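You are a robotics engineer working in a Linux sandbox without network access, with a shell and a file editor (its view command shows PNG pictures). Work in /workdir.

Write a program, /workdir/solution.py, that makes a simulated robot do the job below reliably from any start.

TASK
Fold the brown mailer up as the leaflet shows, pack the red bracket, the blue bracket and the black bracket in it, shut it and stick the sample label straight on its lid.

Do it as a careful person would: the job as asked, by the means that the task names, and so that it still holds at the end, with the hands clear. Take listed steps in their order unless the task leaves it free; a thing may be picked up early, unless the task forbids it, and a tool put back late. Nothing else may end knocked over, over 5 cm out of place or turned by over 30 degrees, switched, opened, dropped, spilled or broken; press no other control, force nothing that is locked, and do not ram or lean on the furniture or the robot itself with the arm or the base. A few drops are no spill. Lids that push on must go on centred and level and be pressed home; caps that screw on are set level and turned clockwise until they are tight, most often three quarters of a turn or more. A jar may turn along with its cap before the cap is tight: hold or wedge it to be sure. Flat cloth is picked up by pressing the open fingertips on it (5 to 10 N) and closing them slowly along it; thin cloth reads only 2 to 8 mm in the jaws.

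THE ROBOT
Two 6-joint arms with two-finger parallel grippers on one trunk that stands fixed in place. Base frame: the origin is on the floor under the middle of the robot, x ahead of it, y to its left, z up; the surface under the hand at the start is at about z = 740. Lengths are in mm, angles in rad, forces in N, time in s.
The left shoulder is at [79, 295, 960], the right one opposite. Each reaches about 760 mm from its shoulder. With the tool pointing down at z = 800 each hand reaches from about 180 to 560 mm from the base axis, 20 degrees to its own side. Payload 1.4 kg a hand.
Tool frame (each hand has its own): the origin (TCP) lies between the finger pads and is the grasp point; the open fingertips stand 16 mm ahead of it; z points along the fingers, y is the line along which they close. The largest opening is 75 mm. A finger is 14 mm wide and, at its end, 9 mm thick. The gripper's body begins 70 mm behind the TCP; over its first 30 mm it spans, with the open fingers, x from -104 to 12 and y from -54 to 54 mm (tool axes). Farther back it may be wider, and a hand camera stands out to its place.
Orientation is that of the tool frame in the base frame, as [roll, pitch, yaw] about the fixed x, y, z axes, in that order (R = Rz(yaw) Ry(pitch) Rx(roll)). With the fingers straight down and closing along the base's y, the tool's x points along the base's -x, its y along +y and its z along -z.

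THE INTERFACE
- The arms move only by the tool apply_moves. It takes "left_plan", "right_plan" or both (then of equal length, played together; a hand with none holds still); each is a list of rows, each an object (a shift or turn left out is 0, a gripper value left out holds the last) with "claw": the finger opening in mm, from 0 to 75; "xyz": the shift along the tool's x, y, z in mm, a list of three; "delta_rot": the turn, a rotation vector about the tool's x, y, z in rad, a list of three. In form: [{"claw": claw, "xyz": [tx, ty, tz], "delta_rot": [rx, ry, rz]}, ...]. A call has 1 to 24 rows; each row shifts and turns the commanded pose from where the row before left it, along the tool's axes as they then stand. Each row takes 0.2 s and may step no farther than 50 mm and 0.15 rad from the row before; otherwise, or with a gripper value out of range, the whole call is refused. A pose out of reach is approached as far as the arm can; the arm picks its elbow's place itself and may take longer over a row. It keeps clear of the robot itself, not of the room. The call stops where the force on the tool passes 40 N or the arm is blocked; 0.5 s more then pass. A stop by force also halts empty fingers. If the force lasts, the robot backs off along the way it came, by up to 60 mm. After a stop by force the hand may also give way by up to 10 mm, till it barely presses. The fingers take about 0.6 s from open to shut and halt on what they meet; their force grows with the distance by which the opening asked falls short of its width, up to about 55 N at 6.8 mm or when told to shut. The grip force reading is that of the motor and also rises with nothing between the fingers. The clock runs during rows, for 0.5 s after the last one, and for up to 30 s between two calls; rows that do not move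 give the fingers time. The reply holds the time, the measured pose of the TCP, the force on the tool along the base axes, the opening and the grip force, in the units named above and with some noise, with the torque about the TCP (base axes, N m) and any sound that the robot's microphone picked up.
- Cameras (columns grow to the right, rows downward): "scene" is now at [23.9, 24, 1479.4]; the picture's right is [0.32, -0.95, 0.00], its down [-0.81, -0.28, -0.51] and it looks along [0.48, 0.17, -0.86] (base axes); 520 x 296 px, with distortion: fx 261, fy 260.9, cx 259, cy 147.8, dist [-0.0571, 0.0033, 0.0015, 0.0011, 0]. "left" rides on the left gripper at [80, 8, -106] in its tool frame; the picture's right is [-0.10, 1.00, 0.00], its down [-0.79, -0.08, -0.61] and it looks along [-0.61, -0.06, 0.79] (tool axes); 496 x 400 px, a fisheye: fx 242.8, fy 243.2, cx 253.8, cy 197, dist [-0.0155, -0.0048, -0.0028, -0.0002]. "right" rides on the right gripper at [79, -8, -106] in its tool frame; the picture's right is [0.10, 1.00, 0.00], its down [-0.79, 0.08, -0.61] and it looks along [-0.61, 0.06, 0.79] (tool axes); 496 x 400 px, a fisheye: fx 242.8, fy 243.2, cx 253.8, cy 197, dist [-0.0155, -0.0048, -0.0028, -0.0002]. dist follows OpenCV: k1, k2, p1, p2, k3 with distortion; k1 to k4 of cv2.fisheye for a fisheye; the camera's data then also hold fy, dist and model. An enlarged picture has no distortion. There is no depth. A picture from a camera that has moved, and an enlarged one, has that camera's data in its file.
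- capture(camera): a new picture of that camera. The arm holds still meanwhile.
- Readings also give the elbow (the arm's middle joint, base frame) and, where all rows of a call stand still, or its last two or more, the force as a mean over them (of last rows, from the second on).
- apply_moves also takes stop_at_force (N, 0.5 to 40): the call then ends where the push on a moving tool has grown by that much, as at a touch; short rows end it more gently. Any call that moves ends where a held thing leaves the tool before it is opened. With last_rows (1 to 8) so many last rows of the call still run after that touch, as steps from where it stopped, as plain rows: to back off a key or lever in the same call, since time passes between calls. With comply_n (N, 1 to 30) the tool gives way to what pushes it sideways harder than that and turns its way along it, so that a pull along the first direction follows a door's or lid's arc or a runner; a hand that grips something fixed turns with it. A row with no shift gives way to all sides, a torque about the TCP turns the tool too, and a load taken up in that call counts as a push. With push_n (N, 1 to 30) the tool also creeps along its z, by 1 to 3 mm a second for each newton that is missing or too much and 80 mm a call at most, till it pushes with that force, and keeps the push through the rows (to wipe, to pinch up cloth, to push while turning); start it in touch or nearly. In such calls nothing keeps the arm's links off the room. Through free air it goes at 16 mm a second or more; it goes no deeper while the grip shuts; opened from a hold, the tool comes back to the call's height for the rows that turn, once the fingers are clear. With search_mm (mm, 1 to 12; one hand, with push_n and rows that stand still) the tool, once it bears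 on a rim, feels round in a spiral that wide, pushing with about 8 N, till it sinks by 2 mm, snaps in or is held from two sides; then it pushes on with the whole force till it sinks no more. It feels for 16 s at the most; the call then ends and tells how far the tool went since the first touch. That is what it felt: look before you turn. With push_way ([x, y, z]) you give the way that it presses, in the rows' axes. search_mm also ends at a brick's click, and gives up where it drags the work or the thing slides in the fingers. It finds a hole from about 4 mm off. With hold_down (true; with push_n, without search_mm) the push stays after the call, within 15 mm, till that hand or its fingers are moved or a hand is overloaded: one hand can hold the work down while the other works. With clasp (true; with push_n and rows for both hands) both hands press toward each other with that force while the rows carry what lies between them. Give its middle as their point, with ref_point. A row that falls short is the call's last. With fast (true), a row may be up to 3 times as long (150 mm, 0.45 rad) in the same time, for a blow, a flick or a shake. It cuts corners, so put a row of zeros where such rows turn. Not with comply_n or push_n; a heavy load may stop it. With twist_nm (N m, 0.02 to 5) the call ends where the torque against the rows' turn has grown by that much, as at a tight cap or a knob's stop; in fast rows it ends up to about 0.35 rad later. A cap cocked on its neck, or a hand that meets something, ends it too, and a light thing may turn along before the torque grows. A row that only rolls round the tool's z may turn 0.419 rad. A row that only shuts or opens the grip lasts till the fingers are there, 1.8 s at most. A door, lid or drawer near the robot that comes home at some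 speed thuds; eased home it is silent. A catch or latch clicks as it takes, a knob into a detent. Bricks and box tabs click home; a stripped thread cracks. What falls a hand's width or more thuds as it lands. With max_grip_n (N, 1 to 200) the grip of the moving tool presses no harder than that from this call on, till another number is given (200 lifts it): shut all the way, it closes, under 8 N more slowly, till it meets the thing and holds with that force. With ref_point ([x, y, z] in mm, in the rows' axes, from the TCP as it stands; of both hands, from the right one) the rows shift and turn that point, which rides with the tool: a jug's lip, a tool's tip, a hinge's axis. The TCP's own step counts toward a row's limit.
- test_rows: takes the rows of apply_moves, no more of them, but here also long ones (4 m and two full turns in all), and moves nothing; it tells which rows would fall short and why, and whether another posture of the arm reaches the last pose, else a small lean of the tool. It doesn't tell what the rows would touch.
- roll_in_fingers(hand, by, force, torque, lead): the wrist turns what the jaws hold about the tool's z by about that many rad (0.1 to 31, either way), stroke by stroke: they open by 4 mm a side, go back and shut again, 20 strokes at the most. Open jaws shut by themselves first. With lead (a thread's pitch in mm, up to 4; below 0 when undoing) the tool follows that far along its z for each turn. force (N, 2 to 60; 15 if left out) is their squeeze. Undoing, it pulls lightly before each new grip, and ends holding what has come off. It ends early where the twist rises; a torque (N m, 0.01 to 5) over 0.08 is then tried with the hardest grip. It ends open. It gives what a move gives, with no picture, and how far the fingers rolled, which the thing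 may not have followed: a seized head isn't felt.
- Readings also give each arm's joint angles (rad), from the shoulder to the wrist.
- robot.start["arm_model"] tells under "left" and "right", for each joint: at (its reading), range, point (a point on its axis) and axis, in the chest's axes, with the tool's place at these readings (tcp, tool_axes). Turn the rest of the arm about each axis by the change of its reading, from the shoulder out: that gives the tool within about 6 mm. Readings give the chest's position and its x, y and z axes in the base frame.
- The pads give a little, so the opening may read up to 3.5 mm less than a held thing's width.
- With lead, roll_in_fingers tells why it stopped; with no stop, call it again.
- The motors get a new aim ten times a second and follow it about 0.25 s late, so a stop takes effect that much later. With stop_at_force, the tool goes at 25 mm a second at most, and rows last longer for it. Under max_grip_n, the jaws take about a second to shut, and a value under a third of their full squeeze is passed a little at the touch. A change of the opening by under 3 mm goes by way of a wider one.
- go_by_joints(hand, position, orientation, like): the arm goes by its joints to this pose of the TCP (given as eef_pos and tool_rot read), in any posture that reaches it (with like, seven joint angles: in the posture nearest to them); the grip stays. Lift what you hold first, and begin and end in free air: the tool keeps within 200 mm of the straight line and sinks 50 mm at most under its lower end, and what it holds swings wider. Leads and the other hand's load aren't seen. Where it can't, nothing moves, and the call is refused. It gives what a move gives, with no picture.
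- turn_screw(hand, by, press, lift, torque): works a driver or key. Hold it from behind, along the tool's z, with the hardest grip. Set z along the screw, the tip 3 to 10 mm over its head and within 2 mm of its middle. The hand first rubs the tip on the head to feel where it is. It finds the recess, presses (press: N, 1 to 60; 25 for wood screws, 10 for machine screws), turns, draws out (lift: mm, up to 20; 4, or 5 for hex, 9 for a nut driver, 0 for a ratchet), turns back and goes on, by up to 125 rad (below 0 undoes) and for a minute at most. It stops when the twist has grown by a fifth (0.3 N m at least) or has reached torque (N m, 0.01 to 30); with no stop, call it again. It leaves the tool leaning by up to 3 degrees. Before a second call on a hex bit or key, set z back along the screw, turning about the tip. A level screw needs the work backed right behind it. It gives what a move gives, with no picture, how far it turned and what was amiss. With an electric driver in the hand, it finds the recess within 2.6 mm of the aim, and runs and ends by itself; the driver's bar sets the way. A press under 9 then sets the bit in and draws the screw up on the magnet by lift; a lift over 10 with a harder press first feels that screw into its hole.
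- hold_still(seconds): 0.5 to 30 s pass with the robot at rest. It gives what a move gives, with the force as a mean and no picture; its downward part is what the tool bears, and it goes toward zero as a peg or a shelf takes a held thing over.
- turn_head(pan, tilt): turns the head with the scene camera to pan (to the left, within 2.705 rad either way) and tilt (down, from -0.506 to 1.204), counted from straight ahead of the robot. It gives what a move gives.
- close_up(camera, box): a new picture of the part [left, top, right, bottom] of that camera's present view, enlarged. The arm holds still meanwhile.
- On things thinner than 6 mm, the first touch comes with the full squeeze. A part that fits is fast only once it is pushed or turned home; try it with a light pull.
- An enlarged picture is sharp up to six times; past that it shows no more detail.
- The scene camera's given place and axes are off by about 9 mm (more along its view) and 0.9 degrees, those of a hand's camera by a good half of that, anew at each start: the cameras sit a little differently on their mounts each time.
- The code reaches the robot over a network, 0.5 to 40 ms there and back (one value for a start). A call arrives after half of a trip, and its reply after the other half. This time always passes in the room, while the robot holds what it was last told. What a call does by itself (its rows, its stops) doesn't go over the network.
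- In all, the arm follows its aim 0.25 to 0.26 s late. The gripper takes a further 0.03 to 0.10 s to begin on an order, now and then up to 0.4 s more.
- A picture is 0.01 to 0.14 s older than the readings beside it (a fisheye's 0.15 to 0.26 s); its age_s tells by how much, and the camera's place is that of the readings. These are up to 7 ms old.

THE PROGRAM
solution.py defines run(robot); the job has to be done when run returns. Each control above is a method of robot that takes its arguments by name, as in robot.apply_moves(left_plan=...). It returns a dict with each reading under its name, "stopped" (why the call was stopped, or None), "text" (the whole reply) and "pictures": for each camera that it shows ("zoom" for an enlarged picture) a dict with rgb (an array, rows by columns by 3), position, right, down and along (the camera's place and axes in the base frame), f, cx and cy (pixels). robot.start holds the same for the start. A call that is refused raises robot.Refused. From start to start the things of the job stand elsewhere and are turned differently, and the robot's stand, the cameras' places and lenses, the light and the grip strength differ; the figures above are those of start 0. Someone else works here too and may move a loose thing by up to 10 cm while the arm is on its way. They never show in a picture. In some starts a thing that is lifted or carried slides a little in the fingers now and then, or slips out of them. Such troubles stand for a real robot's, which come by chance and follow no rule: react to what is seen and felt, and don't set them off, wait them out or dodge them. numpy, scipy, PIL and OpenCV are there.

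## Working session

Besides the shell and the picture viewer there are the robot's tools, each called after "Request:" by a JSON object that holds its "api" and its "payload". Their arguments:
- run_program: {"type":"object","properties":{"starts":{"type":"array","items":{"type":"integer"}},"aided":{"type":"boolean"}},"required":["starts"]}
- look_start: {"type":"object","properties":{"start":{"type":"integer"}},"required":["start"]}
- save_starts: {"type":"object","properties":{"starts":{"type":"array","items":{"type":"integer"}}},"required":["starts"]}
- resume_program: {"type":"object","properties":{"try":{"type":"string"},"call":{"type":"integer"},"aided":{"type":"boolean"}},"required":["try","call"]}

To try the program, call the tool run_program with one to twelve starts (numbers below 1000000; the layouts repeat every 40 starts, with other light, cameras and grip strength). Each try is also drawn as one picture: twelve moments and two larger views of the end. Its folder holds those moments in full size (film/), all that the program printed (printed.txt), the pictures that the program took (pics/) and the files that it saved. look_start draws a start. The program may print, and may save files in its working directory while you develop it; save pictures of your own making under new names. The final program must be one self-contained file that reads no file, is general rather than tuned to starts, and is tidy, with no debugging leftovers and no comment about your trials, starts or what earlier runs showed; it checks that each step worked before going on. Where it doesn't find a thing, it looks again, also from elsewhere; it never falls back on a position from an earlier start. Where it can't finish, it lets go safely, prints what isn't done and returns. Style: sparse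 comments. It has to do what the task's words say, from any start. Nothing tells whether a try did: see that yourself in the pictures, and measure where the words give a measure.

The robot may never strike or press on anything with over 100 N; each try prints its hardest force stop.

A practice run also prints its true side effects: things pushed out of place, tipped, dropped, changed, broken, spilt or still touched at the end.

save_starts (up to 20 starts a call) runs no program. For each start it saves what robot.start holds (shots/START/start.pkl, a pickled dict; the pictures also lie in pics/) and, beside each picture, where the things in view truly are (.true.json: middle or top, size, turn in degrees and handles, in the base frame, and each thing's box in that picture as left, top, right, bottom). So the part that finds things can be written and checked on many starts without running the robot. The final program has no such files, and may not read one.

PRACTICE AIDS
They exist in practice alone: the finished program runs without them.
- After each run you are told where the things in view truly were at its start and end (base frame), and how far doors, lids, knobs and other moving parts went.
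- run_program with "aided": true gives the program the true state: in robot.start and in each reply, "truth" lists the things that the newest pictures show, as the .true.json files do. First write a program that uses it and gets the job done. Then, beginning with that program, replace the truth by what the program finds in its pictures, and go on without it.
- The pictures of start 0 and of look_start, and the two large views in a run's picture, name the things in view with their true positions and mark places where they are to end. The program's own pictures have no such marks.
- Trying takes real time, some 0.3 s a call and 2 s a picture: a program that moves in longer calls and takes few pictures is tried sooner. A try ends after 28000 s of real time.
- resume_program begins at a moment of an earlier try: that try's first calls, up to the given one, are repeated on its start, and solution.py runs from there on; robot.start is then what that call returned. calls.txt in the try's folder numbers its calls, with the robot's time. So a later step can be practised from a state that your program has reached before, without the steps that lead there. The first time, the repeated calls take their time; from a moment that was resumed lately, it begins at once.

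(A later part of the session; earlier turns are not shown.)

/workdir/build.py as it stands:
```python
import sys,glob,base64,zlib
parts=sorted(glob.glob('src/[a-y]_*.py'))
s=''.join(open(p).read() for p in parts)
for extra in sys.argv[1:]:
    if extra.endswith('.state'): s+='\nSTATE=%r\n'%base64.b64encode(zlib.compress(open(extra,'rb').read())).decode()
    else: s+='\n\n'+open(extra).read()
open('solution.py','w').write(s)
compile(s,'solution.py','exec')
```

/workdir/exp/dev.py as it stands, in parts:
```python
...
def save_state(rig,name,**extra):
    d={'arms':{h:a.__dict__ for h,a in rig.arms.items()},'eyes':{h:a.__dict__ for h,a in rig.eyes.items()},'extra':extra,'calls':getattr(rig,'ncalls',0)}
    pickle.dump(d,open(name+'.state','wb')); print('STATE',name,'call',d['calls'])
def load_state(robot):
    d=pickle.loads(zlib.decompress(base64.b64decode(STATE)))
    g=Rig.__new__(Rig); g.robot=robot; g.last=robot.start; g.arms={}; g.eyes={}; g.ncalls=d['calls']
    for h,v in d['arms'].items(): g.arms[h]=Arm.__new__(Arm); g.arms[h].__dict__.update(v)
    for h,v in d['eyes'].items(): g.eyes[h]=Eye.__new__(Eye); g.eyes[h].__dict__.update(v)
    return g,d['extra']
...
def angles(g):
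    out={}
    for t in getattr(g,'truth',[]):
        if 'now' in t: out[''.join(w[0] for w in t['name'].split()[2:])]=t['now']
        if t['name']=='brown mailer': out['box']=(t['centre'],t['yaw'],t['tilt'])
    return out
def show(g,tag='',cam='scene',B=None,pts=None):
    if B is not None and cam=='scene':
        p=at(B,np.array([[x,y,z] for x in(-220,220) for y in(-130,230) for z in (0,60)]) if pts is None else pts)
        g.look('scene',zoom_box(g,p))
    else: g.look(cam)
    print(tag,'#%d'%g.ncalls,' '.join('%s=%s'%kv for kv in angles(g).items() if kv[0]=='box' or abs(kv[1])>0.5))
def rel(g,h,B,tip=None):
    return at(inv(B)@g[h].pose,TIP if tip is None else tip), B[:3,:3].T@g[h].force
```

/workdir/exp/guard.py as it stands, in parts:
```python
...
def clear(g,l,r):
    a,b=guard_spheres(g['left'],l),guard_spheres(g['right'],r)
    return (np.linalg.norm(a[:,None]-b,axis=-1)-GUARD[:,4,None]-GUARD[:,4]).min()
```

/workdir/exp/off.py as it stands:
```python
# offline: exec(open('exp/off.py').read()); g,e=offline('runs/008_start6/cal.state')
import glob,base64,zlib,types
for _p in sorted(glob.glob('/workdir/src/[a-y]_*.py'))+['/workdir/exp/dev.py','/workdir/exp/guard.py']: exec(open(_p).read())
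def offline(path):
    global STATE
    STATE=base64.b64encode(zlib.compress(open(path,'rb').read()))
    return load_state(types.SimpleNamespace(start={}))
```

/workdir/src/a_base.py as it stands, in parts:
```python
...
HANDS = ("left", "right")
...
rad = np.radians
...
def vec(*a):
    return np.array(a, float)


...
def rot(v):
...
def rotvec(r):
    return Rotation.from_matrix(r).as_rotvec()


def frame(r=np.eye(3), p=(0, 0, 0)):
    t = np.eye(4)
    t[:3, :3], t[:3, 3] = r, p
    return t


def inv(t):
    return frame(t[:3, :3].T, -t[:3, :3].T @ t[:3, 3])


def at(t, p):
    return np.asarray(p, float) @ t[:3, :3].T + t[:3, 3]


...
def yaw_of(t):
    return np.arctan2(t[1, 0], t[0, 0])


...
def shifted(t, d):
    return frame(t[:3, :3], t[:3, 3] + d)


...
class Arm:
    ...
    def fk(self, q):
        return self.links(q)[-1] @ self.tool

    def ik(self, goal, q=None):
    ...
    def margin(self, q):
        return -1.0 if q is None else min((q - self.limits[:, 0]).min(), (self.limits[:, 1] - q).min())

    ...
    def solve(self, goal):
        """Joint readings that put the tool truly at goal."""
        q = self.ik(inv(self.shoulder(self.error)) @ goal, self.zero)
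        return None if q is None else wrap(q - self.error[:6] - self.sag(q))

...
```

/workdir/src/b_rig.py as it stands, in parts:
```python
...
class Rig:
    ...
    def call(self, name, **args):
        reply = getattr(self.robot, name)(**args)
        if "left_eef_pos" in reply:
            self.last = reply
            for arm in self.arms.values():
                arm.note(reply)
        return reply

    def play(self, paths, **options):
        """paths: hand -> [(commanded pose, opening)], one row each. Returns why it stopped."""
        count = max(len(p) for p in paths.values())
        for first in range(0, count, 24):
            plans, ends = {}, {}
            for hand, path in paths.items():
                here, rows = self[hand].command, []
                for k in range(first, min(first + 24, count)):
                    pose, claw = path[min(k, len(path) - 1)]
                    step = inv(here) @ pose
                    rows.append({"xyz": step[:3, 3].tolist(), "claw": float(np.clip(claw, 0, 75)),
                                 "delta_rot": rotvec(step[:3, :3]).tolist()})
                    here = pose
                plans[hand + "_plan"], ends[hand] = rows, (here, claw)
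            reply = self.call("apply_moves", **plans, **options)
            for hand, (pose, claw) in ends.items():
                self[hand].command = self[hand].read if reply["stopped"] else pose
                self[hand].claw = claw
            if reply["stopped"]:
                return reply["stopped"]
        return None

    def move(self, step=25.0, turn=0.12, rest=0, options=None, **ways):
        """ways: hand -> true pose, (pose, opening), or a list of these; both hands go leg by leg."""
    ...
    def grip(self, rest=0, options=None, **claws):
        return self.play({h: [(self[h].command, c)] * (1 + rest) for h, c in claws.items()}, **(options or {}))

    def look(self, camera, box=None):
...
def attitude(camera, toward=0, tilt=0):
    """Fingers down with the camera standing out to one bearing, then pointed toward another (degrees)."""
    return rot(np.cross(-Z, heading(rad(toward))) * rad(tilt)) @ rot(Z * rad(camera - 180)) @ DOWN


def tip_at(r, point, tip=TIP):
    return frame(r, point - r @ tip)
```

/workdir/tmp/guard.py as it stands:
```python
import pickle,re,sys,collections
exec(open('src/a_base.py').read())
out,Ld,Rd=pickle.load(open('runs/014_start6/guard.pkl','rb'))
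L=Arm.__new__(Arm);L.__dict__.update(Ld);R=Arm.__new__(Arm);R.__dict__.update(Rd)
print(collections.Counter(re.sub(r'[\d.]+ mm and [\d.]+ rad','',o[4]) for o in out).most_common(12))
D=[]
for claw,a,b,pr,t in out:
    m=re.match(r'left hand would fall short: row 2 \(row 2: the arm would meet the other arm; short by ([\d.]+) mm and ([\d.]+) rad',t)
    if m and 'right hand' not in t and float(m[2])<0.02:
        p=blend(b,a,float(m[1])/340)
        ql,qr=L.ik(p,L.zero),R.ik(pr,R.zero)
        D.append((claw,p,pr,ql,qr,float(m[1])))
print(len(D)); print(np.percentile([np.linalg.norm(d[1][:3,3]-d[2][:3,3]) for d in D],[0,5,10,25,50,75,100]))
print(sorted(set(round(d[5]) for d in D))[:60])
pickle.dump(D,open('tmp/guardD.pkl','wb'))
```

```bash
cd /workdir && cat > tmp/fr.py <<'E'
exec(open('/workdir/exp/off.py').read())
g,e=offline('/workdir/runs/008_start6/cal.state')
log=pickle.load(open(sorted(glob.glob('runs/*/log.pkl'))[-1],'rb'))
np.set_printoptions(precision=4)
for h in HANDS:
    A=g[h]; E=[];T=[];M=[];G=[]
    for l in log:
        if l['h']!=h: continue
        G.append(np.r_[l['read'][:3,3]-A.fk(l['q'])[:3,3],rotvec(l['read'][:3,:3]@A.fk(l['q'])[:3,:3].T)])
        qc=A.ik(l['c'],l['q']); qr=A.ik(l['read'],l['q']); E.append(qc-qr); M.append(l['q']-l['q0'])
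        links=A.links(l['q']); t=links[-1]@A.tool
        axes=np.array([k[:3,:3]@a for k,a in zip(links,A.axes)]); arms=t[:3,3]-np.array([at(k,p) for k,p in zip(links,A.points)])
        T.append(-(np.cross(axes,arms)@l['f']/1000+axes@l['t']))
    E,T,M=map(np.array,(E,T,M)); print(h,'model mismatch',np.mean(G,0),np.std(G,0))
    for j in range(6):
        k=np.polyfit(E[:,j],T[:,j],1); big=np.abs(M[:,j])>0.008
        print(j,'kp',k,'res',np.std(T[:,j]-np.polyval(k,E[:,j])).round(3),'lag +',np.percentile(E[big&(M[:,j]>0),j],[10,50,90]),'-',np.percentile(E[big&(M[:,j]<0),j],[10,50,90]),'all',E[:,j].min().round(4),E[:,j].max().round(4))
E
python3 tmp/fr.py
```

```text
left model mismatch [-0.033   0.059   0.0535  0.0001  0.0001  0.0001] [0.2732 0.2256 0.2632 0.0008 0.0012 0.0009]
0 kp [ 8.5102 -0.0044] res 0.395 lag + [-0.0022  0.0006  0.0032] - [-0.0068 -0.0044 -0.0003] all -0.009 0.0045
1 kp [-17.4039  -0.1901] res 0.487 lag + [-0.0023  0.0046  0.0081] - [-0.0116 -0.0063 -0.0003] all -0.0154 0.0141
2 kp [98.7042 -0.1245] res 1.325 lag + [-0.0037  0.0031  0.0077] - [-0.0109 -0.0053  0.0014] all -0.0213 0.01
3 kp [-21.0564  -0.0689] res 0.962 lag + [0.0025 0.0079 0.0126] - [-0.0076 -0.0021  0.002 ] all -0.011 0.0213
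4 kp [-0.026  -0.0114] res 0.149 lag + [-0.0001  0.002   0.0052] - [-0.0113 -0.0081 -0.004 ] all -0.0143 0.0077
5 kp [-0.1785 -0.0048] res 0.121 lag + [-0.0055 -0.0014  0.003 ] - [-0.0122 -0.0069 -0.0003] all -0.0158 0.0064
right model mismatch [ 0.0655 -0.025  -0.0509 -0.0002 -0.     -0.0001] [0.2624 0.2665 0.3116 0.0008 0.0011 0.0011]
0 kp [ 6.1037 -0.0409] res 0.278 lag + [0.0048 0.0101 0.0145] - [-0.0016  0.0058  0.0085] all -0.0061 0.0164
1 kp [-31.3257  -0.1248] res 0.472 lag + [0.0015 0.0045 0.0097] - [-0.0096 -0.0063 -0.0023] all -0.0116 0.0116
2 kp [89.9825  0.0205] res 1.246 lag + [-0.0057  0.002   0.008 ] - [-0.0116 -0.0053  0.0032] all -0.0204 0.0099
3 kp [-30.8547  -0.1304] res 0.914 lag + [-0.0045  0.0029  0.0108] - [-0.0136 -0.0074 -0.0003] all -0.016 0.0197
4 kp [ 1.1926 -0.0092] res 0.113 lag + [0.0034 0.008  0.0133] - [-0.0034  0.0002  0.0032] all -0.0057 0.0179
5 kp [ 2.4281 -0.0203] res 0.095 lag + [0.0052 0.0112 0.0167] - [-0.001   0.0036  0.0098] all -0.0061 0.019
```

```bash
cd /workdir && cat > tmp/fr.py <<'E'
exec(open('/workdir/exp/off.py').read())
g,e=offline('/workdir/runs/008_start6/cal.state')
log=pickle.load(open(sorted(glob.glob('runs/*/log.pkl'))[-1],'rb'))
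np.set_printoptions(precision=1)
for h in HANDS:
  A=g[h]
  for name,D in (('none',np.eye(4)),('read',A.read@inv(A.command))):
    E=[];T=[];M=[];S=[];F=[]
    for l in log:
        if l['h']!=h: continue
        qc=A.ik(D@l['c'],l['q']); E.append(qc-l['q']); M.append(l['q']-l['q0']); S.append(l['step'])
        links=A.links(l['q']); t=links[-1]@A.tool
        axes=np.array([k[:3,:3]@a for k,a in zip(links,A.axes)]); arms=t[:3,3]-np.array([at(k,p) for k,p in zip(links,A.points)])
        T.append(-(np.cross(axes,arms)@l['f']/1000+axes@l['t'])); F.append(np.r_[l['f'],l['t']])
    E,T,M,S=map(np.array,(E,T,M,S)); print(h,name)
    for j in range(6):
        k=np.polyfit(E[:,j],T[:,j],1); big=(np.abs(M[:,j])>0.008)&(S==3)
        print(j,'kp',k,'res',np.std(T[:,j]-np.polyval(k,E[:,j])).round(3),'lag +',1000*np.percentile(E[big&(M[:,j]>0),j],[10,50,90]),'-',1000*np.percentile(E[big&(M[:,j]<0),j],[10,50,90]),'all',1000*np.percentile(E[:,j],[0,100]))
print(np.std(F,0))
E
python3 tmp/fr.py
```

```text
left none
0 kp [ 8. -0.] res 0.396 lag + [-2.4  0.3  2.3] - [-6.4 -4.8 -1.8] all [-8.7  3.9]
1 kp [-16.9  -0.2] res 0.488 lag + [-1.   4.5  7.4] - [-12.   -7.6  -2.5] all [-17.7  14.7]
2 kp [101.3  -0.1] res 1.31 lag + [-2.5  2.8  8.8] - [-9.4 -6.3  0.5] all [-21.8  10.6]
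3 kp [-21.2  -0.1] res 0.962 lag + [ 3.3  8.4 12.9] - [-9.5 -4.   0.8] all [-11.  22.]
4 kp [-0.1 -0. ] res 0.149 lag + [-0.4  1.4  4.7] - [-10.5  -7.8  -4.4] all [-14.    7.2]
5 kp [-0.5 -0. ] res 0.121 lag + [-4.9 -1.   3.2] - [-11.1  -6.6  -2.4] all [-14.7   6.5]
left read
0 kp [5.1 0. ] res 0.396 lag + [-5.5 -1.8 -0.3] - [-9.5 -7.  -4. ] all [-12.1   0.7]
1 kp [-16.3  -0.1] res 0.489 lag + [ 5.9 10.4 13.8] - [-5.8 -1.   4.8] all [-9.9 20. ]
2 kp [76.9 -0. ] res 1.35 lag + [-4.3  0.8  4.7] - [-14.9  -8.4   1.2] all [-25.8  11.3]
3 kp [-24.1  -0.2] res 0.959 lag + [-2.4  3.2 10. ] - [-13.1  -7.1  -2.9] all [-14.4  18.8]
4 kp [-0. -0.] res 0.149 lag + [ 9.3 11.8 14.5] - [-0.6  2.5  5.6] all [-4.3 17.1]
5 kp [-0.1 -0. ] res 0.121 lag + [-12.   -8.9  -3.1] - [-18.4 -12.8  -8.2] all [-22.   -0.9]
right none
0 kp [ 4.9 -0. ] res 0.278 lag + [ 4.4  7.8 13.7] - [-1.5  7.3  8.9] all [-5.6 16.8]
1 kp [-30.2  -0.1] res 0.476 lag + [1.2 4.  9.2] - [-10.1  -6.6  -1.8] all [-10.7  10.7]
2 kp [92.1  0. ] res 1.259 lag + [-2.1  2.6  7.5] - [-10.8  -4.3   4.1] all [-18.3   9.1]
3 kp [-26.4  -0.1] res 0.923 lag + [-5.1  1.  10.6] - [-13.1  -8.3  -4.8] all [-15.5  17.9]
4 kp [ 1.6 -0. ] res 0.112 lag + [ 3.9  8.7 13.8] - [-3.9  0.8  4.7] all [-5.7 18.9]
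5 kp [ 2.1 -0. ] res 0.095 lag + [ 7.8 11.5 17. ] - [-0.1  4.7 10.1] all [-7.6 18.3]
right read
0 kp [ 5.5 -0. ] res 0.278 lag + [-1.7  1.5  7.3] - [-7.   1.3  3.3] all [-10.9  10.2]
1 kp [-30.    0.2] res 0.476 lag + [13.  16.1 21.1] - [2.  5.1 9.8] all [ 1.1 22.7]
2 kp [95.6  0.7] res 1.248 lag + [-10.   -5.1   0.6] - [-16.8 -10.7  -4.9] all [-25.9   2.2]
3 kp [-29.   -0.1] res 0.919 lag + [-2.5  1.7  9.7] - [-12.3  -7.8  -2.9] all [-14.4  18.6]
4 kp [ 1.9 -0. ] res 0.112 lag + [ 6.1 10.5 16.2] - [-1.6  2.9  6.6] all [-2.5 20.4]
5 kp [ 2. -0.] res 0.095 lag + [ 1.3  5.7 11.4] - [-4.4 -1.   5.3] all [-12.1  12.3]
[3.8 1.4 0.9 0.  0.1 0. ]
```

```bash
cd /workdir && cat > tmp/fr2.py <<'E'
exec(open('/workdir/exp/off.py').read())
g,e=offline('/workdir/runs/008_start6/cal.state')
log=pickle.load(open(sorted(glob.glob('runs/*/log.pkl'))[-1],'rb'))
np.set_printoptions(precision=1)
for h in HANDS:
    A=g[h]
    E=np.array([np.r_[1000*(A.ik(l['c'],l['q'])-l['q']),l['c'][:3,3]-l['read'][:3,3],l['f']] for l in log if l['h']==h])
    print(h); print(E.reshape(8,10,-1).mean(1))
    print(E[:12])
E
python3 tmp/fr2.py; head -c 600 runs/016_start6/calls.txt; tail -n 2 runs/016_start6/calls.txt | cut -c1-600
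```

```text
left
[[-0.8  1.8 -4.2  2.3  0.4 -2.   0.8  0.4  0.4  0.2  0.3 -0.4]
 [ 0.3  2.  -2.4  0.2 -0.7 -0.8  0.6 -0.3 -0.1  0.1  0.2 -0.2]
 [-0.7 -0.8 -1.1  0.7 -0.7 -3.1  0.4 -0.   0.6 -1.1  0.2 -0.3]
 [ 0.5  1.4 -4.4  3.8 -2.4 -1.6  0.4 -0.8  0.7 -1.8  0.5 -0.2]
 [-1.8 -2.6  0.1  2.4 -0.6 -4.6 -0.1  0.8  0.9 -0.8  0.  -0.3]
 [-3.3  0.7 -5.5  8.1 -3.5 -6.1  0.1  1.   1.1  0.4 -0.  -0.7]
 [-3.8 -7.2  0.7  4.6 -4.2 -7.6 -0.   1.   2.1  0.3  0.2 -0.6]
 [-4.5 -6.6  4.4  4.6 -4.7 -7.8 -1.3  1.7  0.8 -1.7  0.4 -0.6]]
[[  3.2   2.3   5.   -3.    4.3  -0.6  -1.2  -0.3  -1.8   0.7   1.1   0.9]
 [ -8.1  -3.1  -6.8   8.4  -2.2 -10.    1.2   2.3   2.2   0.6  -0.5  -1.8]
 [ -2.7  -0.9  -6.9   5.   -5.1   1.6   0.7  -0.1   1.8   3.9   0.4  -1.1]
 [  2.3   4.9  -4.3  -6.4   5.    1.5   2.2  -0.2  -0.6  -1.    0.4   0. ]
 [ -0.5  -4.9   3.7   4.3  -4.6  -2.5  -1.9  -0.3   0.6   4.9   1.6  -0.8]
 [ -1.8   3.6  -7.3  -0.5   5.2   1.    2.6   1.6   0.2  -2.4  -0.5   0.4]
 [ -0.8   9.4  -7.4   3.   -6.2  -2.    1.1  -0.8  -0.5  -2.1  -0.5  -1.2]
 [  0.3   6.2 -11.5   8.8   4.1  -3.9   1.2   0.6   0.6  -2.7  -0.5  -0.8]
 [ -1.2  -5.3   2.6   0.2   5.5  -0.4   0.1   1.4   0.9   2.    1.5   1.1]
 [  1.5   6.   -9.3   3.1  -2.4  -4.6   2.2  -0.5   0.7  -1.5  -0.3  -0.9]
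 [ -0.5   5.4   2.3  -4.    5.   -3.2   0.4   0.5  -2.2   0.6   0.4   1.8]
 [ -2.   -4.1  -6.7   8.1  -8.   -7.1   0.6  -0.4   2.4  -0.3  -0.7  -1.2]]
right
[[ 0.2  1.  -4.3 -0.3  2.2 -0.3  1.3  0.1  0.7 -0.6 -0.4 -0.3]
 [ 1.1  1.2 -1.9  0.5  0.2  3.4 -0.   0.6  0.1 -0.1 -0.2 -0.4]
 [ 2.6 -0.3 -7.1  4.1  4.3  4.8  1.2  1.   1.8 -1.1 -0.3 -0.4]
 [ 6.7  1.9 -7.5  4.4  5.7  5.2  0.7  1.8  1.3  0.1  0.2 -0.4]
 [10.4 -2.  -1.3 -3.8  7.3 11.1  0.1  3.4  1.1 -0.7 -0.1 -0.1]
 [10.3 -2.1  1.5 -4.5  6.7  9.7 -0.7  3.   0.4 -0.7  0.  -0.2]
 [ 9.9 -0.1  1.5 -6.4  3.5 10.5 -0.8  3.6 -0.2 -0.5 -0.5 -0.3]
 [ 8.3 -0.8  1.5 -6.5  3.6 10.3 -0.5  3.   0.1  1.   0.3 -0.1]]
[[ -0.3   2.6  -4.5   5.    0.3  -4.8   0.5  -0.8   0.5  -0.5   1.1   0.1]
 [  1.9  10.7 -10.6  -2.2   5.8   6.9   2.6   1.1  -1.2  -2.   -1.9   0.8]
 [  5.3   8.7  -7.8   5.3   7.8   1.9   0.    0.7  -2.  -10.6  -4.4  -1.7]
 [ -1.9 -10.5   4.   -7.1   4.5  -7.6   1.5  -1.5   2.9   1.2   0.   -0.3]
 [ -1.6  -2.7   1.7  -8.1   6.4  -0.    2.3  -1.1   0.6  -0.1   0.5   0. ]
 [  2.8  -3.1  -6.4   6.2  -3.4   5.4  -0.    2.    2.5  -1.   -0.4  -1.8]
 [  1.9  -4.2  -5.5   1.2   1.9  -1.8   1.4   1.2   2.8   5.7   1.4   0.5]
 [ -5.6   8.8  -9.7  -7.1  -3.6  -2.2   4.5  -0.8  -0.6  -3.   -0.9  -0.3]
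 [ -4.5  -2.9  -6.4   9.4  -2.6   3.2  -0.   -0.6   2.6   5.1   1.5  -0.7]
 [  3.7   2.5   2.1  -5.3   5.4  -4.2   0.5   0.5  -1.4  -0.7  -0.4   0. ]
 [ -0.1   0.9   1.5  -7.    1.3   6.3   0.7   0.1  -1.   -1.8  -1.2   0.8]
 [  4.    4.    3.9  -5.1   2.1   9.5  -1.3   2.   -2.5  -2.5  -2.   -0.5]]
1 1.6 s go_by_joints
2 2.6 s go_by_joints
3 2.6 s capture
4 6.1 s close_up
5 9.4 s go_by_joints
6 10.6 s hold_still
7 10.6 s capture
8 12.2 s go_by_joints
9 13.3 s hold_still
10 13.3 s capture
11 15.2 s go_by_joints
12 16.4 s hold_still
13 16.4 s capture
14 17.9 s go_by_joints
15 19.0 s hold_still
16 19.0 s capture
17 20.8 s go_by_joints
18 21.9 s hold_still
19 21.9 s capture
20 23.6 s go_by_joints
21 24.8 s hold_still
22 24.8 s capture
23 26.2 s go_by_joints
24 27.3 s hold_still
25 27.3 s capture
26 28.6 s go_by_joints
27 29.8 s hold_still
28 29.8 s capture
29 31.6 s go_by_joints
30 32.7 s ho144 228.6 s apply_moves
145 230.0 s apply_moves
```

```bash
cd /workdir && python3 - <<'E'
s=open('/workdir/src/b_rig.py').read()
s=s.replace('''                    step = inv(here) @ pose
                    rows.append({"xyz": step[:3, 3].tolist(), "claw": float(np.clip(claw, 0, 75)),
                                 "delta_rot": rotvec(step[:3, :3]).tolist()})
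                    here = pose
''','''                    step = inv(here) @ pose
                    shift, turn = step[:3, 3].round(1), rotvec(step[:3, :3]).round(3)
                    rows.append({"xyz": shift.tolist(), "delta_rot": turn.tolist(),
                                 "claw": float(np.clip(claw, 0, 75))})
                    here = here @ frame(rot(turn), shift)
''')
open('/workdir/src/b_rig.py','w').write(s)
E
cat > exp/e7.py <<'E'
def run(robot):
    g,e=load_state(robot); B=e['box']; yb=np.degrees(yaw_of(B))
    g.grip(left=0,right=0)
    Rr=attitude(240,75,35); pr=at(B,(65,10,3))
    g.move(right=[tip_at(Rr,pr+Z*120),tip_at(Rr,pr+Z*10)]); g.move(step=5,right=tip_at(Rr,pr-Z*2),rest=1)
    print('hold',*rel(g,'right',B))
    Rl=attitude(yb+180,yb,10)   # camera to box -x
    def P(phi,over,lift=0): 
        L=57.7
        return tip_at(Rl,at(B,(-65,-56.6-(L-over)*np.cos(rad(phi))-9,(L-over)*np.sin(rad(phi))+lift)))
    g.move(left=[shifted(P(0,-10),Z*120),P(0,-10,10)]); g.move(step=4,left=P(0,-8,0),rest=1)
    print('down',*rel(g,'left',B))
    g.move(step=3,left=P(0,16,0),rest=1); print('edge',*rel(g,'left',B))
    for phi in (10,20,35,50):
        g.move(step=3,left=P(phi,14,2),rest=1); print(phi,*rel(g,'left',B)); show(g,B=B)
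    g.move(step=5,left=P(50,-30,-2)); g.move(left=P(0,-20,60),rest=2); show(g,'free',B=B)
    g.call('hold_still',seconds=10); show(g,'later',B=B)
    save_state(g,'a',box=B)
E
python3 build.py exp/dev.py runs/008_start6/cal.state exp/e7.py
```

```text
(no output)
```

Request:
{"api": "resume_program", "payload": {"try": "008_start6", "call": 60, "aided": true}}

```text
start 6: the program ran to its end; ended at 97 s after 19 calls; force stops 0; side effects: sample box is still touched; picture: runs/017_start6/film.png
truly, at the start (base frame, mm): brown mailer middle [451.0, 53.0, 741.0], turned -86.0 degrees; red bracket middle [473.0, -246.0, 758.0], turned -1.0 degrees; brown mailer inside top [455.0, 53.0, 743.0], turned -86.0 degrees; blue bracket middle [364.0, -201.0, 758.0], turned 106.0 degrees; black bracket middle [401.0, -269.0, 758.0], turned -48.0 degrees; sample label middle [614.0, -165.0, 815.0], turned -74.0 degrees; brown mailer front wall middle [367.0, 46.0, 741.0], turned to 0.0 degrees (shut 90.0, open 0.0); brown mailer right front ear middle [376.0, -68.0, 741.0], turned to -0.0 degrees (shut 90.0, open 0.0); brown mailer right inner wall middle [466.0, -134.0, 741.0], turned to 0.0 degrees (shut 90.0, open 0.0); brown mailer left front ear middle [359.0, 161.0, 741.0], turned to -0.0 degrees (shut 90.0, open 0.0); pallet bracket middle [420.0, -373.0, 762.0], turned -93.0 degrees; brown mailer right wall top middle [463.0, -102.0, 741.0], turned to 0.0 degrees (shut 90.0, open 0.0); brown mailer right outer wall middle [461.0, -70.0, 741.0], turned to -0.0 degrees (shut 90.0, open 0.0); pallet bracket middle [420.0, -427.0, 762.0], turned -90.0 degrees; brown mailer left outer wall middle [442.0, 175.0, 741.0], turned to -0.0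 degrees (shut 90.0, open 0.0); pallet bracket middle [520.0, -373.0, 762.0], turned -88.0 degrees
truly, at the end (base frame, mm): brown mailer middle [453.0, 53.0, 741.0], turned -87.0 degrees; red bracket middle [473.0, -246.0, 758.0], turned -1.0 degrees; brown mailer inside top [457.0, 54.0, 743.0], turned -87.0 degrees; blue bracket middle [364.0, -201.0, 758.0], turned 106.0 degrees; black bracket middle [401.0, -269.0, 758.0], turned -48.0 degrees; sample label middle [614.0, -165.0, 815.0], turned -74.0 degrees; brown mailer right outer wall middle [461.0, -69.0, 742.0], turned to 0.0 degrees (shut 90.0, open 0.0); brown mailer right wall top middle [462.0, -101.0, 742.0], turned to -0.0 degrees (shut 90.0, open 0.0); brown mailer right back ear middle [544.0, -56.0, 742.0], turned to 0.0 degrees (shut 90.0, open 0.0); brown mailer right front ear middle [376.0, -66.0, 742.0], turned to 0.0 degrees (shut 90.0, open 0.0); brown mailer back wall middle [539.0, 59.0, 741.0], turned to 0.0 degrees (shut 90.0, open 0.0); brown mailer left front ear middle [362.0, 163.0, 742.0], turned to -0.0 degrees (shut 90.0, open 0.0); brown mailer right inner wall middle [464.0, -133.0, 742.0], turned to -0.0 degrees (shut 90.0, open 0.0); brown mailer front wall middle [368.0, 48.0, 742.0], turned to 0.4 degrees (shut 90.0, open 0.0); brown mailer right lid wing middle [630.0, -40.0, 742.0], turned to 0.0 degrees (shut 90.0, open 0.0); brown mailer left outer wall middle [446.0, 176.0, 742.0], turned to 0.0 degrees (shut 90.0, open 0.0)
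truly, parts that move: brown mailer front wall turns from 90 (shut) to 0 (open) degrees: 0 at the start, 0 to 0.4 on the way, 0.4 at the end; brown mailer right front ear turns from 90 (shut) to 0 (open) degrees: -0 at the start, -0 to -0 on the way, 0 at the end; brown mailer right inner wall turns from 90 (shut) to 0 (open) degrees: 0 at the start, 0 to 0 on the way, -0 at the end; brown mailer left front ear turns from 90 (shut) to 0 (open) degrees: -0 at the start, -0 to -0 on the way, -0 at the end; brown mailer right wall top turns from 90 (shut) to 0 (open) degrees: 0 at the start, 0 to 0 on the way, -0 at the end; brown mailer right outer wall turns from 90 (shut) to 0 (open) degrees: -0 at the start, -0 to -0 on the way, 0 at the end; brown mailer left outer wall turns from 90 (shut) to 0 (open) degrees: -0 at the start, -0 to -0 on the way, 0 at the end; brown mailer left inner wall turns from 90 (shut) to 0 (open) degrees: 0 at the start, 0 to 0 on the way, 0 at the end
hold [64.64 11.98  7.25] [ 0.96 -0.58  1.5 ]
down [ -65.03 -129.22    2.46] [ 0.79 -0.16  0.6 ]
edge [ -66.98 -119.24    1.2 ] [-0.59 -3.77  1.8 ]
10 [ -67.34 -117.44    4.86] [ 1.27 -0.4  -2.5 ]
 #68 box=([453.0, 53.0, 742.0], -87.0, 0)
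20 [ -64.39 -110.05   13.11] [ 0.08 -0.31 -1.6 ]
 #70 box=([453.0, 53.0, 741.0], -87.0, 0)
35 [ -63.56 -104.5    24.51] [ 0.24 -0.82 -0.3 ]
 #72 box=([453.0, 53.0, 741.0], -87.0, 0)
50 [-63.76 -97.04  32.08] [-0.15 -0.69 -0.2 ]
 #74 box=([453.0, 53.0, 741.0], -87.0, 0)
free #77 box=([453.0, 53.0, 741.0], -87.0, 0)
later #79 box=([453.0, 53.0, 741.0], -87.0, 0)
STATE a call 79
```

```bash
cd /workdir && python3 - <<'E'
exec(open('/workdir/exp/off.py').read())
g,e=offline('/workdir/runs/008_start6/cal.state');B=e['box'];yb=np.degrees(yaw_of(B))
Rr=attitude(250,80,35); pr=at(B,(25,20,3))
print(g['right'].margin(g['right'].solve(tip_at(Rr,pr))))
for t in (0,10,20):
  for y,z in ((-124,0),(-100,40),(-60,50),(-124,120)): print(t,z,clear(g,tip_at(attitude(yb+180,yb,t),at(B,(25,y,z))),tip_at(Rr,pr)))
E
cat > exp/e7.py <<'E'
def run(robot):
    g,e=load_state(robot); B=e['box']; yb=np.degrees(yaw_of(B))
    g.grip(left=0,right=0)
    Rr=attitude(250,80,35); pr=at(B,(25,20,3))
    g.move(right=[tip_at(Rr,pr+Z*120),tip_at(Rr,pr+Z*10)]); g.move(step=5,right=tip_at(Rr,pr-Z*10),rest=1)
    print('hold',*rel(g,'right',B))
    Rl=attitude(yb+180,yb,20)   # camera to box -x
    def P(phi,over,lift=0): 
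        L=57.7
        return tip_at(Rl,at(B,(25,-56.6-(L-over)*np.cos(rad(phi))-9,(L)*np.sin(rad(phi))+lift)))
    g.move(left=[shifted(P(0,-10),Z*60),P(0,-10,10)]); g.move(step=4,left=P(0,-8,1),rest=1)
    print('down',*rel(g,'left',B))
    save_state(g,'a',box=B)
    for o in (10,20,30):
        g.move(step=3,left=P(0,o,1),rest=1); print('edge',*rel(g,'left',B))
    for phi in (3,6,9,12,20,35):
        g.move(step=3,left=P(phi,30,2),rest=1); print(phi,*rel(g,'left',B)); show(g,B=B,pts=np.array([[-20,-140,0],[70,-50,30]]))
    g.move(step=5,left=P(35,-30,-2)); g.move(left=P(0,-20,60),rest=2); show(g,'free',B=B)
    g.call('hold_still',seconds=10); show(g,'later',B=B)
E
python3 build.py exp/dev.py runs/008_start6/cal.state exp/e7.py
```

```text
1.1192010284642895
0 0 -3.661369170503008
0 40 -23.914844377385894
0 50 -41.028669720259856
0 120 -51.99889832591156
10 0 -13.896365413112502
10 40 -56.159561414346676
10 50 -44.44934103817903
10 120 -19.13079002170805
20 0 -15.543357328706488
20 40 -44.94700917733357
20 50 -31.426443272274287
20 120 3.9072276630641483
```

Request:
{"api": "resume_program", "payload": {"try": "008_start6", "call": 60, "aided": true}}

```text
start 6: the program ran to its end; ended at 101 s after 25 calls; force stops 0; side effects: sample box is still touched; picture: runs/018_start6/film.png
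truly, at the start (base frame, mm): brown mailer middle [451.0, 53.0, 741.0], turned -86.0 degrees; red bracket middle [473.0, -246.0, 758.0], turned -1.0 degrees; brown mailer inside top [455.0, 53.0, 743.0], turned -86.0 degrees; blue bracket middle [364.0, -201.0, 758.0], turned 106.0 degrees; black bracket middle [401.0, -269.0, 758.0], turned -48.0 degrees; sample label middle [614.0, -165.0, 815.0], turned -74.0 degrees; brown mailer front wall middle [367.0, 46.0, 741.0], turned to 0.0 degrees (shut 90.0, open 0.0); brown mailer right front ear middle [376.0, -68.0, 741.0], turned to -0.0 degrees (shut 90.0, open 0.0); brown mailer right inner wall middle [466.0, -134.0, 741.0], turned to 0.0 degrees (shut 90.0, open 0.0); brown mailer left front ear middle [359.0, 161.0, 741.0], turned to -0.0 degrees (shut 90.0, open 0.0); pallet bracket middle [420.0, -373.0, 762.0], turned -93.0 degrees; brown mailer right wall top middle [463.0, -102.0, 741.0], turned to 0.0 degrees (shut 90.0, open 0.0); brown mailer right outer wall middle [461.0, -70.0, 741.0], turned to -0.0 degrees (shut 90.0, open 0.0); pallet bracket middle [420.0, -427.0, 762.0], turned -90.0 degrees; brown mailer left outer wall middle [442.0, 175.0, 741.0], turned to -0.0 degrees (shut 90.0, open 0.0); pallet bracket middle [520.0, -373.0, 762.0], turned -88.0 degrees
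truly, at the end (base frame, mm): brown mailer middle [453.0, 54.0, 741.0], turned -86.0 degrees; red bracket middle [473.0, -246.0, 758.0], turned -1.0 degrees; brown mailer inside top [457.0, 54.0, 743.0], turned -86.0 degrees; blue bracket middle [364.0, -201.0, 758.0], turned 106.0 degrees; black bracket middle [401.0, -269.0, 758.0], turned -48.0 degrees; sample label middle [614.0, -165.0, 815.0], turned -74.0 degrees; brown mailer back wall middle [539.0, 61.0, 741.0], turned to 0.0 degrees (shut 90.0, open 0.0); brown mailer right outer wall middle [462.0, -68.0, 741.0], turned to 0.0 degrees (shut 90.0, open 0.0); brown mailer right back ear middle [546.0, -54.0, 741.0], turned to 0.0 degrees (shut 90.0, open 0.0); brown mailer front wall middle [368.0, 48.0, 742.0], turned to 0.0 degrees (shut 90.0, open 0.0); brown mailer right wall top middle [465.0, -100.0, 742.0], turned to -0.0 degrees (shut 90.0, open 0.0); brown mailer right front ear middle [378.0, -67.0, 742.0], turned to 0.0 degrees (shut 90.0, open 0.0); brown mailer lid middle [622.0, 67.0, 741.0], turned to -0.0 degrees (shut 90.0, open 0.0); brown mailer right inner wall middle [467.0, -132.0, 742.0], turned to -0.0 degrees (shut 90.0, open 0.0); brown mailer left outer wall middle [444.0, 176.0, 741.0], turned to 0.0 degrees (shut 90.0, open 0.0); brown mailer right lid wing middle [631.0, -36.0, 742.0], turned to 0.0 degrees (shut 90.0, open 0.0)
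truly, parts that move: brown mailer front wall turns from 90 (shut) to 0 (open) degrees: 0 at the start, 0 to 0 on the way, 0 at the end; brown mailer right front ear turns from 90 (shut) to 0 (open) degrees: -0 at the start, -0 to -0 on the way, 0 at the end; brown mailer right inner wall turns from 90 (shut) to 0 (open) degrees: 0 at the start, 0 to 0 on the way, -0 at the end; brown mailer left front ear turns from 90 (shut) to 0 (open) degrees: -0 at the start, -0 to -0 on the way, 0 at the end; brown mailer right wall top turns from 90 (shut) to 0 (open) degrees: 0 at the start, 0 to 0 on the way, -0 at the end; brown mailer right outer wall turns from 90 (shut) to 0 (open) degrees: -0 at the start, -0 to -0 on the way, 0 at the end; brown mailer left outer wall turns from 90 (shut) to 0 (open) degrees: -0 at the start, -0 to -0 on the way, 0 at the end; brown mailer left inner wall turns from 90 (shut) to 0 (open) degrees: 0 at the start, 0 to 0 on the way, 0 at the end
hold [22.71 24.02  7.26] [ 1.03 -0.98  3.  ]
  [64] None ['left hand out of reach, approached as far as the arm can: row 17 (row 17: the arm would meet the other arm; short by 23.0 mm and 0.087 rad)']
  [65] None ['left hand out of reach, approached as far as the arm can: row 2 (row 2: the arm would meet the other arm; short by 3.0 mm and 0.0 rad)']
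down [   2.68 -132.65   69.83] [-0.38 -0.97 -0.1 ]
STATE a call 65
  [66] None ['left hand out of reach, approached as far as the arm can: row 1 (row 1: the arm would meet the other arm; short by 3.0 mm and 0.0 rad)']
edge [   2.68 -132.65   69.83] [-1.77 -0.87  0.  ]
edge [   2.68 -132.65   69.83] [ 0.08 -0.21  1.1 ]
edge [   2.68 -132.65   69.83] [-1.56 -0.78 -0.6 ]
3 [   2.7  -132.64   71.03] [-0.93 -0.33 -1.  ]
 #70 box=([453.0, 54.0, 741.0], -86.0, 0)
6 [   3.26 -132.65   72.49] [ 0.13 -0.91 -0.6 ]
 #72 box=([453.0, 54.0, 741.0], -86.0, 0)
9 [   3.58 -132.37   74.62] [ 0.32  0.28 -1.2 ]
 #74 box=([453.0, 54.0, 741.0], -86.0, 0)
12 [   4.11 -131.87   77.99] [ 0.29 -0.12 -1.6 ]
 #76 box=([453.0, 54.0, 741.0], -86.0, 0)
20 [   3.22 -131.69   85.19] [-0.74 -0.54 -1.3 ]
 #78 box=([453.0, 54.0, 741.0], -86.0, 0)
35 [   4.75 -128.05   98.32] [ 0.76 -0.56 -1.3 ]
 #80 box=([453.0, 54.0, 741.0], -86.0, 0)
free #83 box=([453.0, 54.0, 741.0], -86.0, 0)
later #85 box=([453.0, 54.0, 741.0], -86.0, 0)
```

```bash
cd /workdir && cat > exp/e7.py <<'E'
def run(robot):
    g,e=load_state(robot); B=e['box']; yb=np.degrees(yaw_of(B))
    R0=attitude(yb+180)
    sgn=np.sign((B[:3,:3].T@R0[:,1])[1])   # tool y sign toward box +y
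    def P(psi,w,press,ya=-50):
        R=rot(B[:3,0]*rad(-psi))@R0
        return tip_at(R,at(B,(-45,ya,3-press)),vec(1,sgn*w/2,16))
    for psi in (0,20,38): print(psi,g['left'].margin(g['left'].solve(P(psi,70,0))))
    def st(tag):
        A=g['left']; T=inv(B)@A.pose
        print(tag,'A',at(T,(1,sgn*A.width/2,16)),'B',at(T,(1,-sgn*A.width/2,16)),A.width,g.last['left_grip_force'],B[:3,:3].T@A.force)
    g.move(left=[(P(-2,72,-80),72),(P(-2,72,-10),72)]); g.move(step=4,left=P(-2,72,12),rest=1); st('down')
    g.move(left=(P(-2,64,12),0),rest=4,options=dict(max_grip_n=5)); st('shut')
    for psi in (3,8,15,25,38):
        g.move(step=3,turn=.03,left=P(psi,g['left'].width,12),rest=1); st(psi); show(g,B=B,pts=np.array([[-100,-140,0],[30,-30,30]]))
    g.grip(left=75,rest=2); st('open'); show(g,'free',B=B)
    g.move(left=P(20,75,-80)); show(g,'free',B=B)
    g.call('hold_still',seconds=10); show(g,'later',B=B)
E
python3 build.py exp/dev.py runs/008_start6/cal.state exp/e7.py
```

```text
(no output)
```

Request:
{"api": "resume_program", "payload": {"try": "008_start6", "call": 60, "aided": true}}

```text
start 6: the program crashed; ended at 78 s after 11 calls; force stops 0; side effects: sample box is still touched; picture: runs/019_start6/film.png
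truly, at the start (base frame, mm): brown mailer middle [451.0, 53.0, 741.0], turned -86.0 degrees; red bracket middle [473.0, -246.0, 758.0], turned -1.0 degrees; brown mailer inside top [455.0, 53.0, 743.0], turned -86.0 degrees; blue bracket middle [364.0, -201.0, 758.0], turned 106.0 degrees; black bracket middle [401.0, -269.0, 758.0], turned -48.0 degrees; sample label middle [614.0, -165.0, 815.0], turned -74.0 degrees; brown mailer front wall middle [367.0, 46.0, 741.0], turned to 0.0 degrees (shut 90.0, open 0.0); brown mailer right front ear middle [376.0, -68.0, 741.0], turned to -0.0 degrees (shut 90.0, open 0.0); brown mailer right inner wall middle [466.0, -134.0, 741.0], turned to 0.0 degrees (shut 90.0, open 0.0); brown mailer left front ear middle [359.0, 161.0, 741.0], turned to -0.0 degrees (shut 90.0, open 0.0); pallet bracket middle [420.0, -373.0, 762.0], turned -93.0 degrees; brown mailer right wall top middle [463.0, -102.0, 741.0], turned to 0.0 degrees (shut 90.0, open 0.0); brown mailer right outer wall middle [461.0, -70.0, 741.0], turned to -0.0 degrees (shut 90.0, open 0.0); pallet bracket middle [420.0, -427.0, 762.0], turned -90.0 degrees; brown mailer left outer wall middle [442.0, 175.0, 741.0], turned to -0.0 degrees (shut 90.0, open 0.0); pallet bracket middle [520.0, -373.0, 762.0], turned -88.0 degrees
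truly, at the end (base frame, mm): brown mailer middle [451.0, 51.0, 742.0], turned -86.0 degrees; red bracket middle [473.0, -246.0, 758.0], turned -1.0 degrees; brown mailer inside top [455.0, 52.0, 743.0], turned -86.0 degrees; blue bracket middle [364.0, -201.0, 758.0], turned 106.0 degrees; black bracket middle [401.0, -269.0, 758.0], turned -48.0 degrees; sample label middle [614.0, -165.0, 815.0], turned -74.0 degrees; brown mailer front wall middle [366.0, 45.0, 742.0], turned to 0.9 degrees (shut 90.0, open 0.0); brown mailer left front ear middle [358.0, 160.0, 742.0], turned to 0.0 degrees (shut 90.0, open 0.0); brown mailer left outer wall middle [442.0, 174.0, 742.0], turned to 0.0 degrees (shut 90.0, open 0.0); brown mailer left wall top middle [439.0, 206.0, 742.0], turned to -0.0 degrees (shut 90.0, open 0.0); brown mailer back wall middle [536.0, 58.0, 742.0], turned to -0.0 degrees (shut 90.0, open 0.0); brown mailer left inner wall middle [437.0, 238.0, 742.0], turned to -0.0 degrees (shut 90.0, open 0.0); brown mailer left back ear middle [526.0, 172.0, 742.0], turned to 0.0 degrees (shut 90.0, open 0.0); brown mailer right front ear middle [375.0, -69.0, 742.0], turned to 0.1 degrees (shut 90.0, open 0.0); brown mailer right outer wall middle [459.0, -71.0, 742.0], turned to 0.0 degrees (shut 90.0, open 0.0); brown mailer right wall top middle [462.0, -103.0, 742.0], turned to -0.0 degrees (shut 90.0, open 0.0)
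truly, parts that move: brown mailer front wall turns from 90 (shut) to 0 (open) degrees: 0 at the start, 0 to 1 on the way, 0.9 at the end; brown mailer right front ear turns from 90 (shut) to 0 (open) degrees: -0 at the start, -0 to 0.1 on the way, 0.1 at the end; brown mailer right inner wall turns from 90 (shut) to 0 (open) degrees: 0 at the start, 0 to 0 on the way, 0 at the end; brown mailer left front ear turns from 90 (shut) to 0 (open) degrees: -0 at the start, -0 to -0 on the way, 0 at the end; brown mailer right wall top turns from 90 (shut) to 0 (open) degrees: 0 at the start, 0 to 0 on the way, -0 at the end; brown mailer right outer wall turns from 90 (shut) to 0 (open) degrees: -0 at the start, -0 to -0 on the way, 0 at the end; brown mailer left outer wall turns from 90 (shut) to 0 (open) degrees: -0 at the start, -0 to 0.1 on the way, 0 at the end; brown mailer left inner wall turns from 90 (shut) to 0 (open) degrees: 0 at the start, 0 to 0 on the way, -0 at the end
0 0.840769680714543
20 0.3386566745659463
38 -0.34903839175448437
down A [-44.9  -48.7    2.87] B [ -44.74 -120.74    0.02] 72.1 0.0 [-0.71 -0.15  6.3 ]
shut A [-44.35 -55.16   2.95] B [ -44.23 -110.61    0.69] 55.5 4.7 [ 0.61 -1.25  6.1 ]
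3 A [-42.18 -56.55   2.95] B [-42.3  -91.83   4.  ] 35.3 0.1 [2.81 5.3  3.5 ]
 #65 box=([454.0, 52.0, 742.0], -86.0, 0) fw=1.0
8 A [-42.31 -65.23   3.36] B [-42.31 -65.52   3.4 ] 0.3 16.3 [-4.36 -7.09  6.8 ]
 #67 box=([449.0, 51.0, 742.0], -86.0, 0) fw=0.9
15 A [-42.56 -60.17   4.78] B [-42.56 -60.46   4.86] 0.3 17.0 [-0.01 -2.71  6.1 ]
 #69 box=([450.0, 51.0, 742.0], -86.0, 0) fw=0.9
25 A [-42.88 -61.24   5.92] B [-42.88 -61.5    6.06] 0.3 17.1 [-0.85 -4.55  4.3 ]
 #71 box=([451.0, 51.0, 742.0], -86.0, 0) fw=0.9
Traceback (most recent call last):
  File "solution.py", line 703, in run
    g.move(step=3,turn=.03,left=P(psi,g['left'].width,12),rest=1); st(psi); show(g,B=B,pts=np.array([[-100,-140,0],[30,-30,30]]))
    ~~~~~~^^^^^^^^^^^^^^^^^^^^^^^^^^^^^^^^^^^^^^^^^^^^^^^^^^^^^^^
  File "solution.py", line 305, in move
    paths[hand] += [(self[hand].order(blend(a, b, s)), ca + s * (cb - ca))
                     ~~~~~~~~~~~~~~~~^^^^^^^^^^^^^^^^
  File "solution.py", line 179, in order
    raise Failed("a pose is out of the %s arm's reach" % self.hand)
<run_path>.Failed: a pose is out of the left arm's reach
```

```bash
cd /workdir && cat > exp/e7.py <<'E'
def run(robot):
    g,e=load_state(robot); B=e['box']; yb=np.degrees(yaw_of(B))
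    R0=attitude(yb+180)
    sgn=np.sign((B[:3,:3].T@R0[:,1])[1])   # tool y sign toward box +y
    def P(psi,w,press,ya=-50):
        R=rot(B[:3,0]*rad(-psi))@R0
        return tip_at(R,at(B,(-45,ya,3-press)),vec(1,sgn*w/2,16))
    def st(tag):
        A=g['left']; T=inv(B)@A.pose
        print(tag,'A',at(T,(1,sgn*A.width/2,16)),'B',at(T,(1,-sgn*A.width/2,16)),A.width,g.last['left_grip_force'],B[:3,:3].T@A.force)
    g.move(left=[(P(-2,72,-80),72),(P(-2,72,-10),72)]); g.move(step=4,left=P(-2,72,20),rest=1); st('down')
    def sh(tag):
        g.look('left',[180,150,330,260]); print('   ',tag,angles(g).get('fw'),angles(g).get('box'))
    for k in range(4):
        g.move(left=(P(-2,60,20),58),rest=3); st('shut'); sh('')
        for psi in (1,4):
            g.move(step=3,turn=.03,left=P(psi,60,20),rest=1); st(psi); sh('')
        g.grip(left=70,rest=1); g.move(left=[P(-2,70,-5),P(-2,70,20)],step=5); st('reset'); sh('')
E
python3 build.py exp/dev.py runs/008_start6/cal.state exp/e7.py
```

```text
(no output)
```

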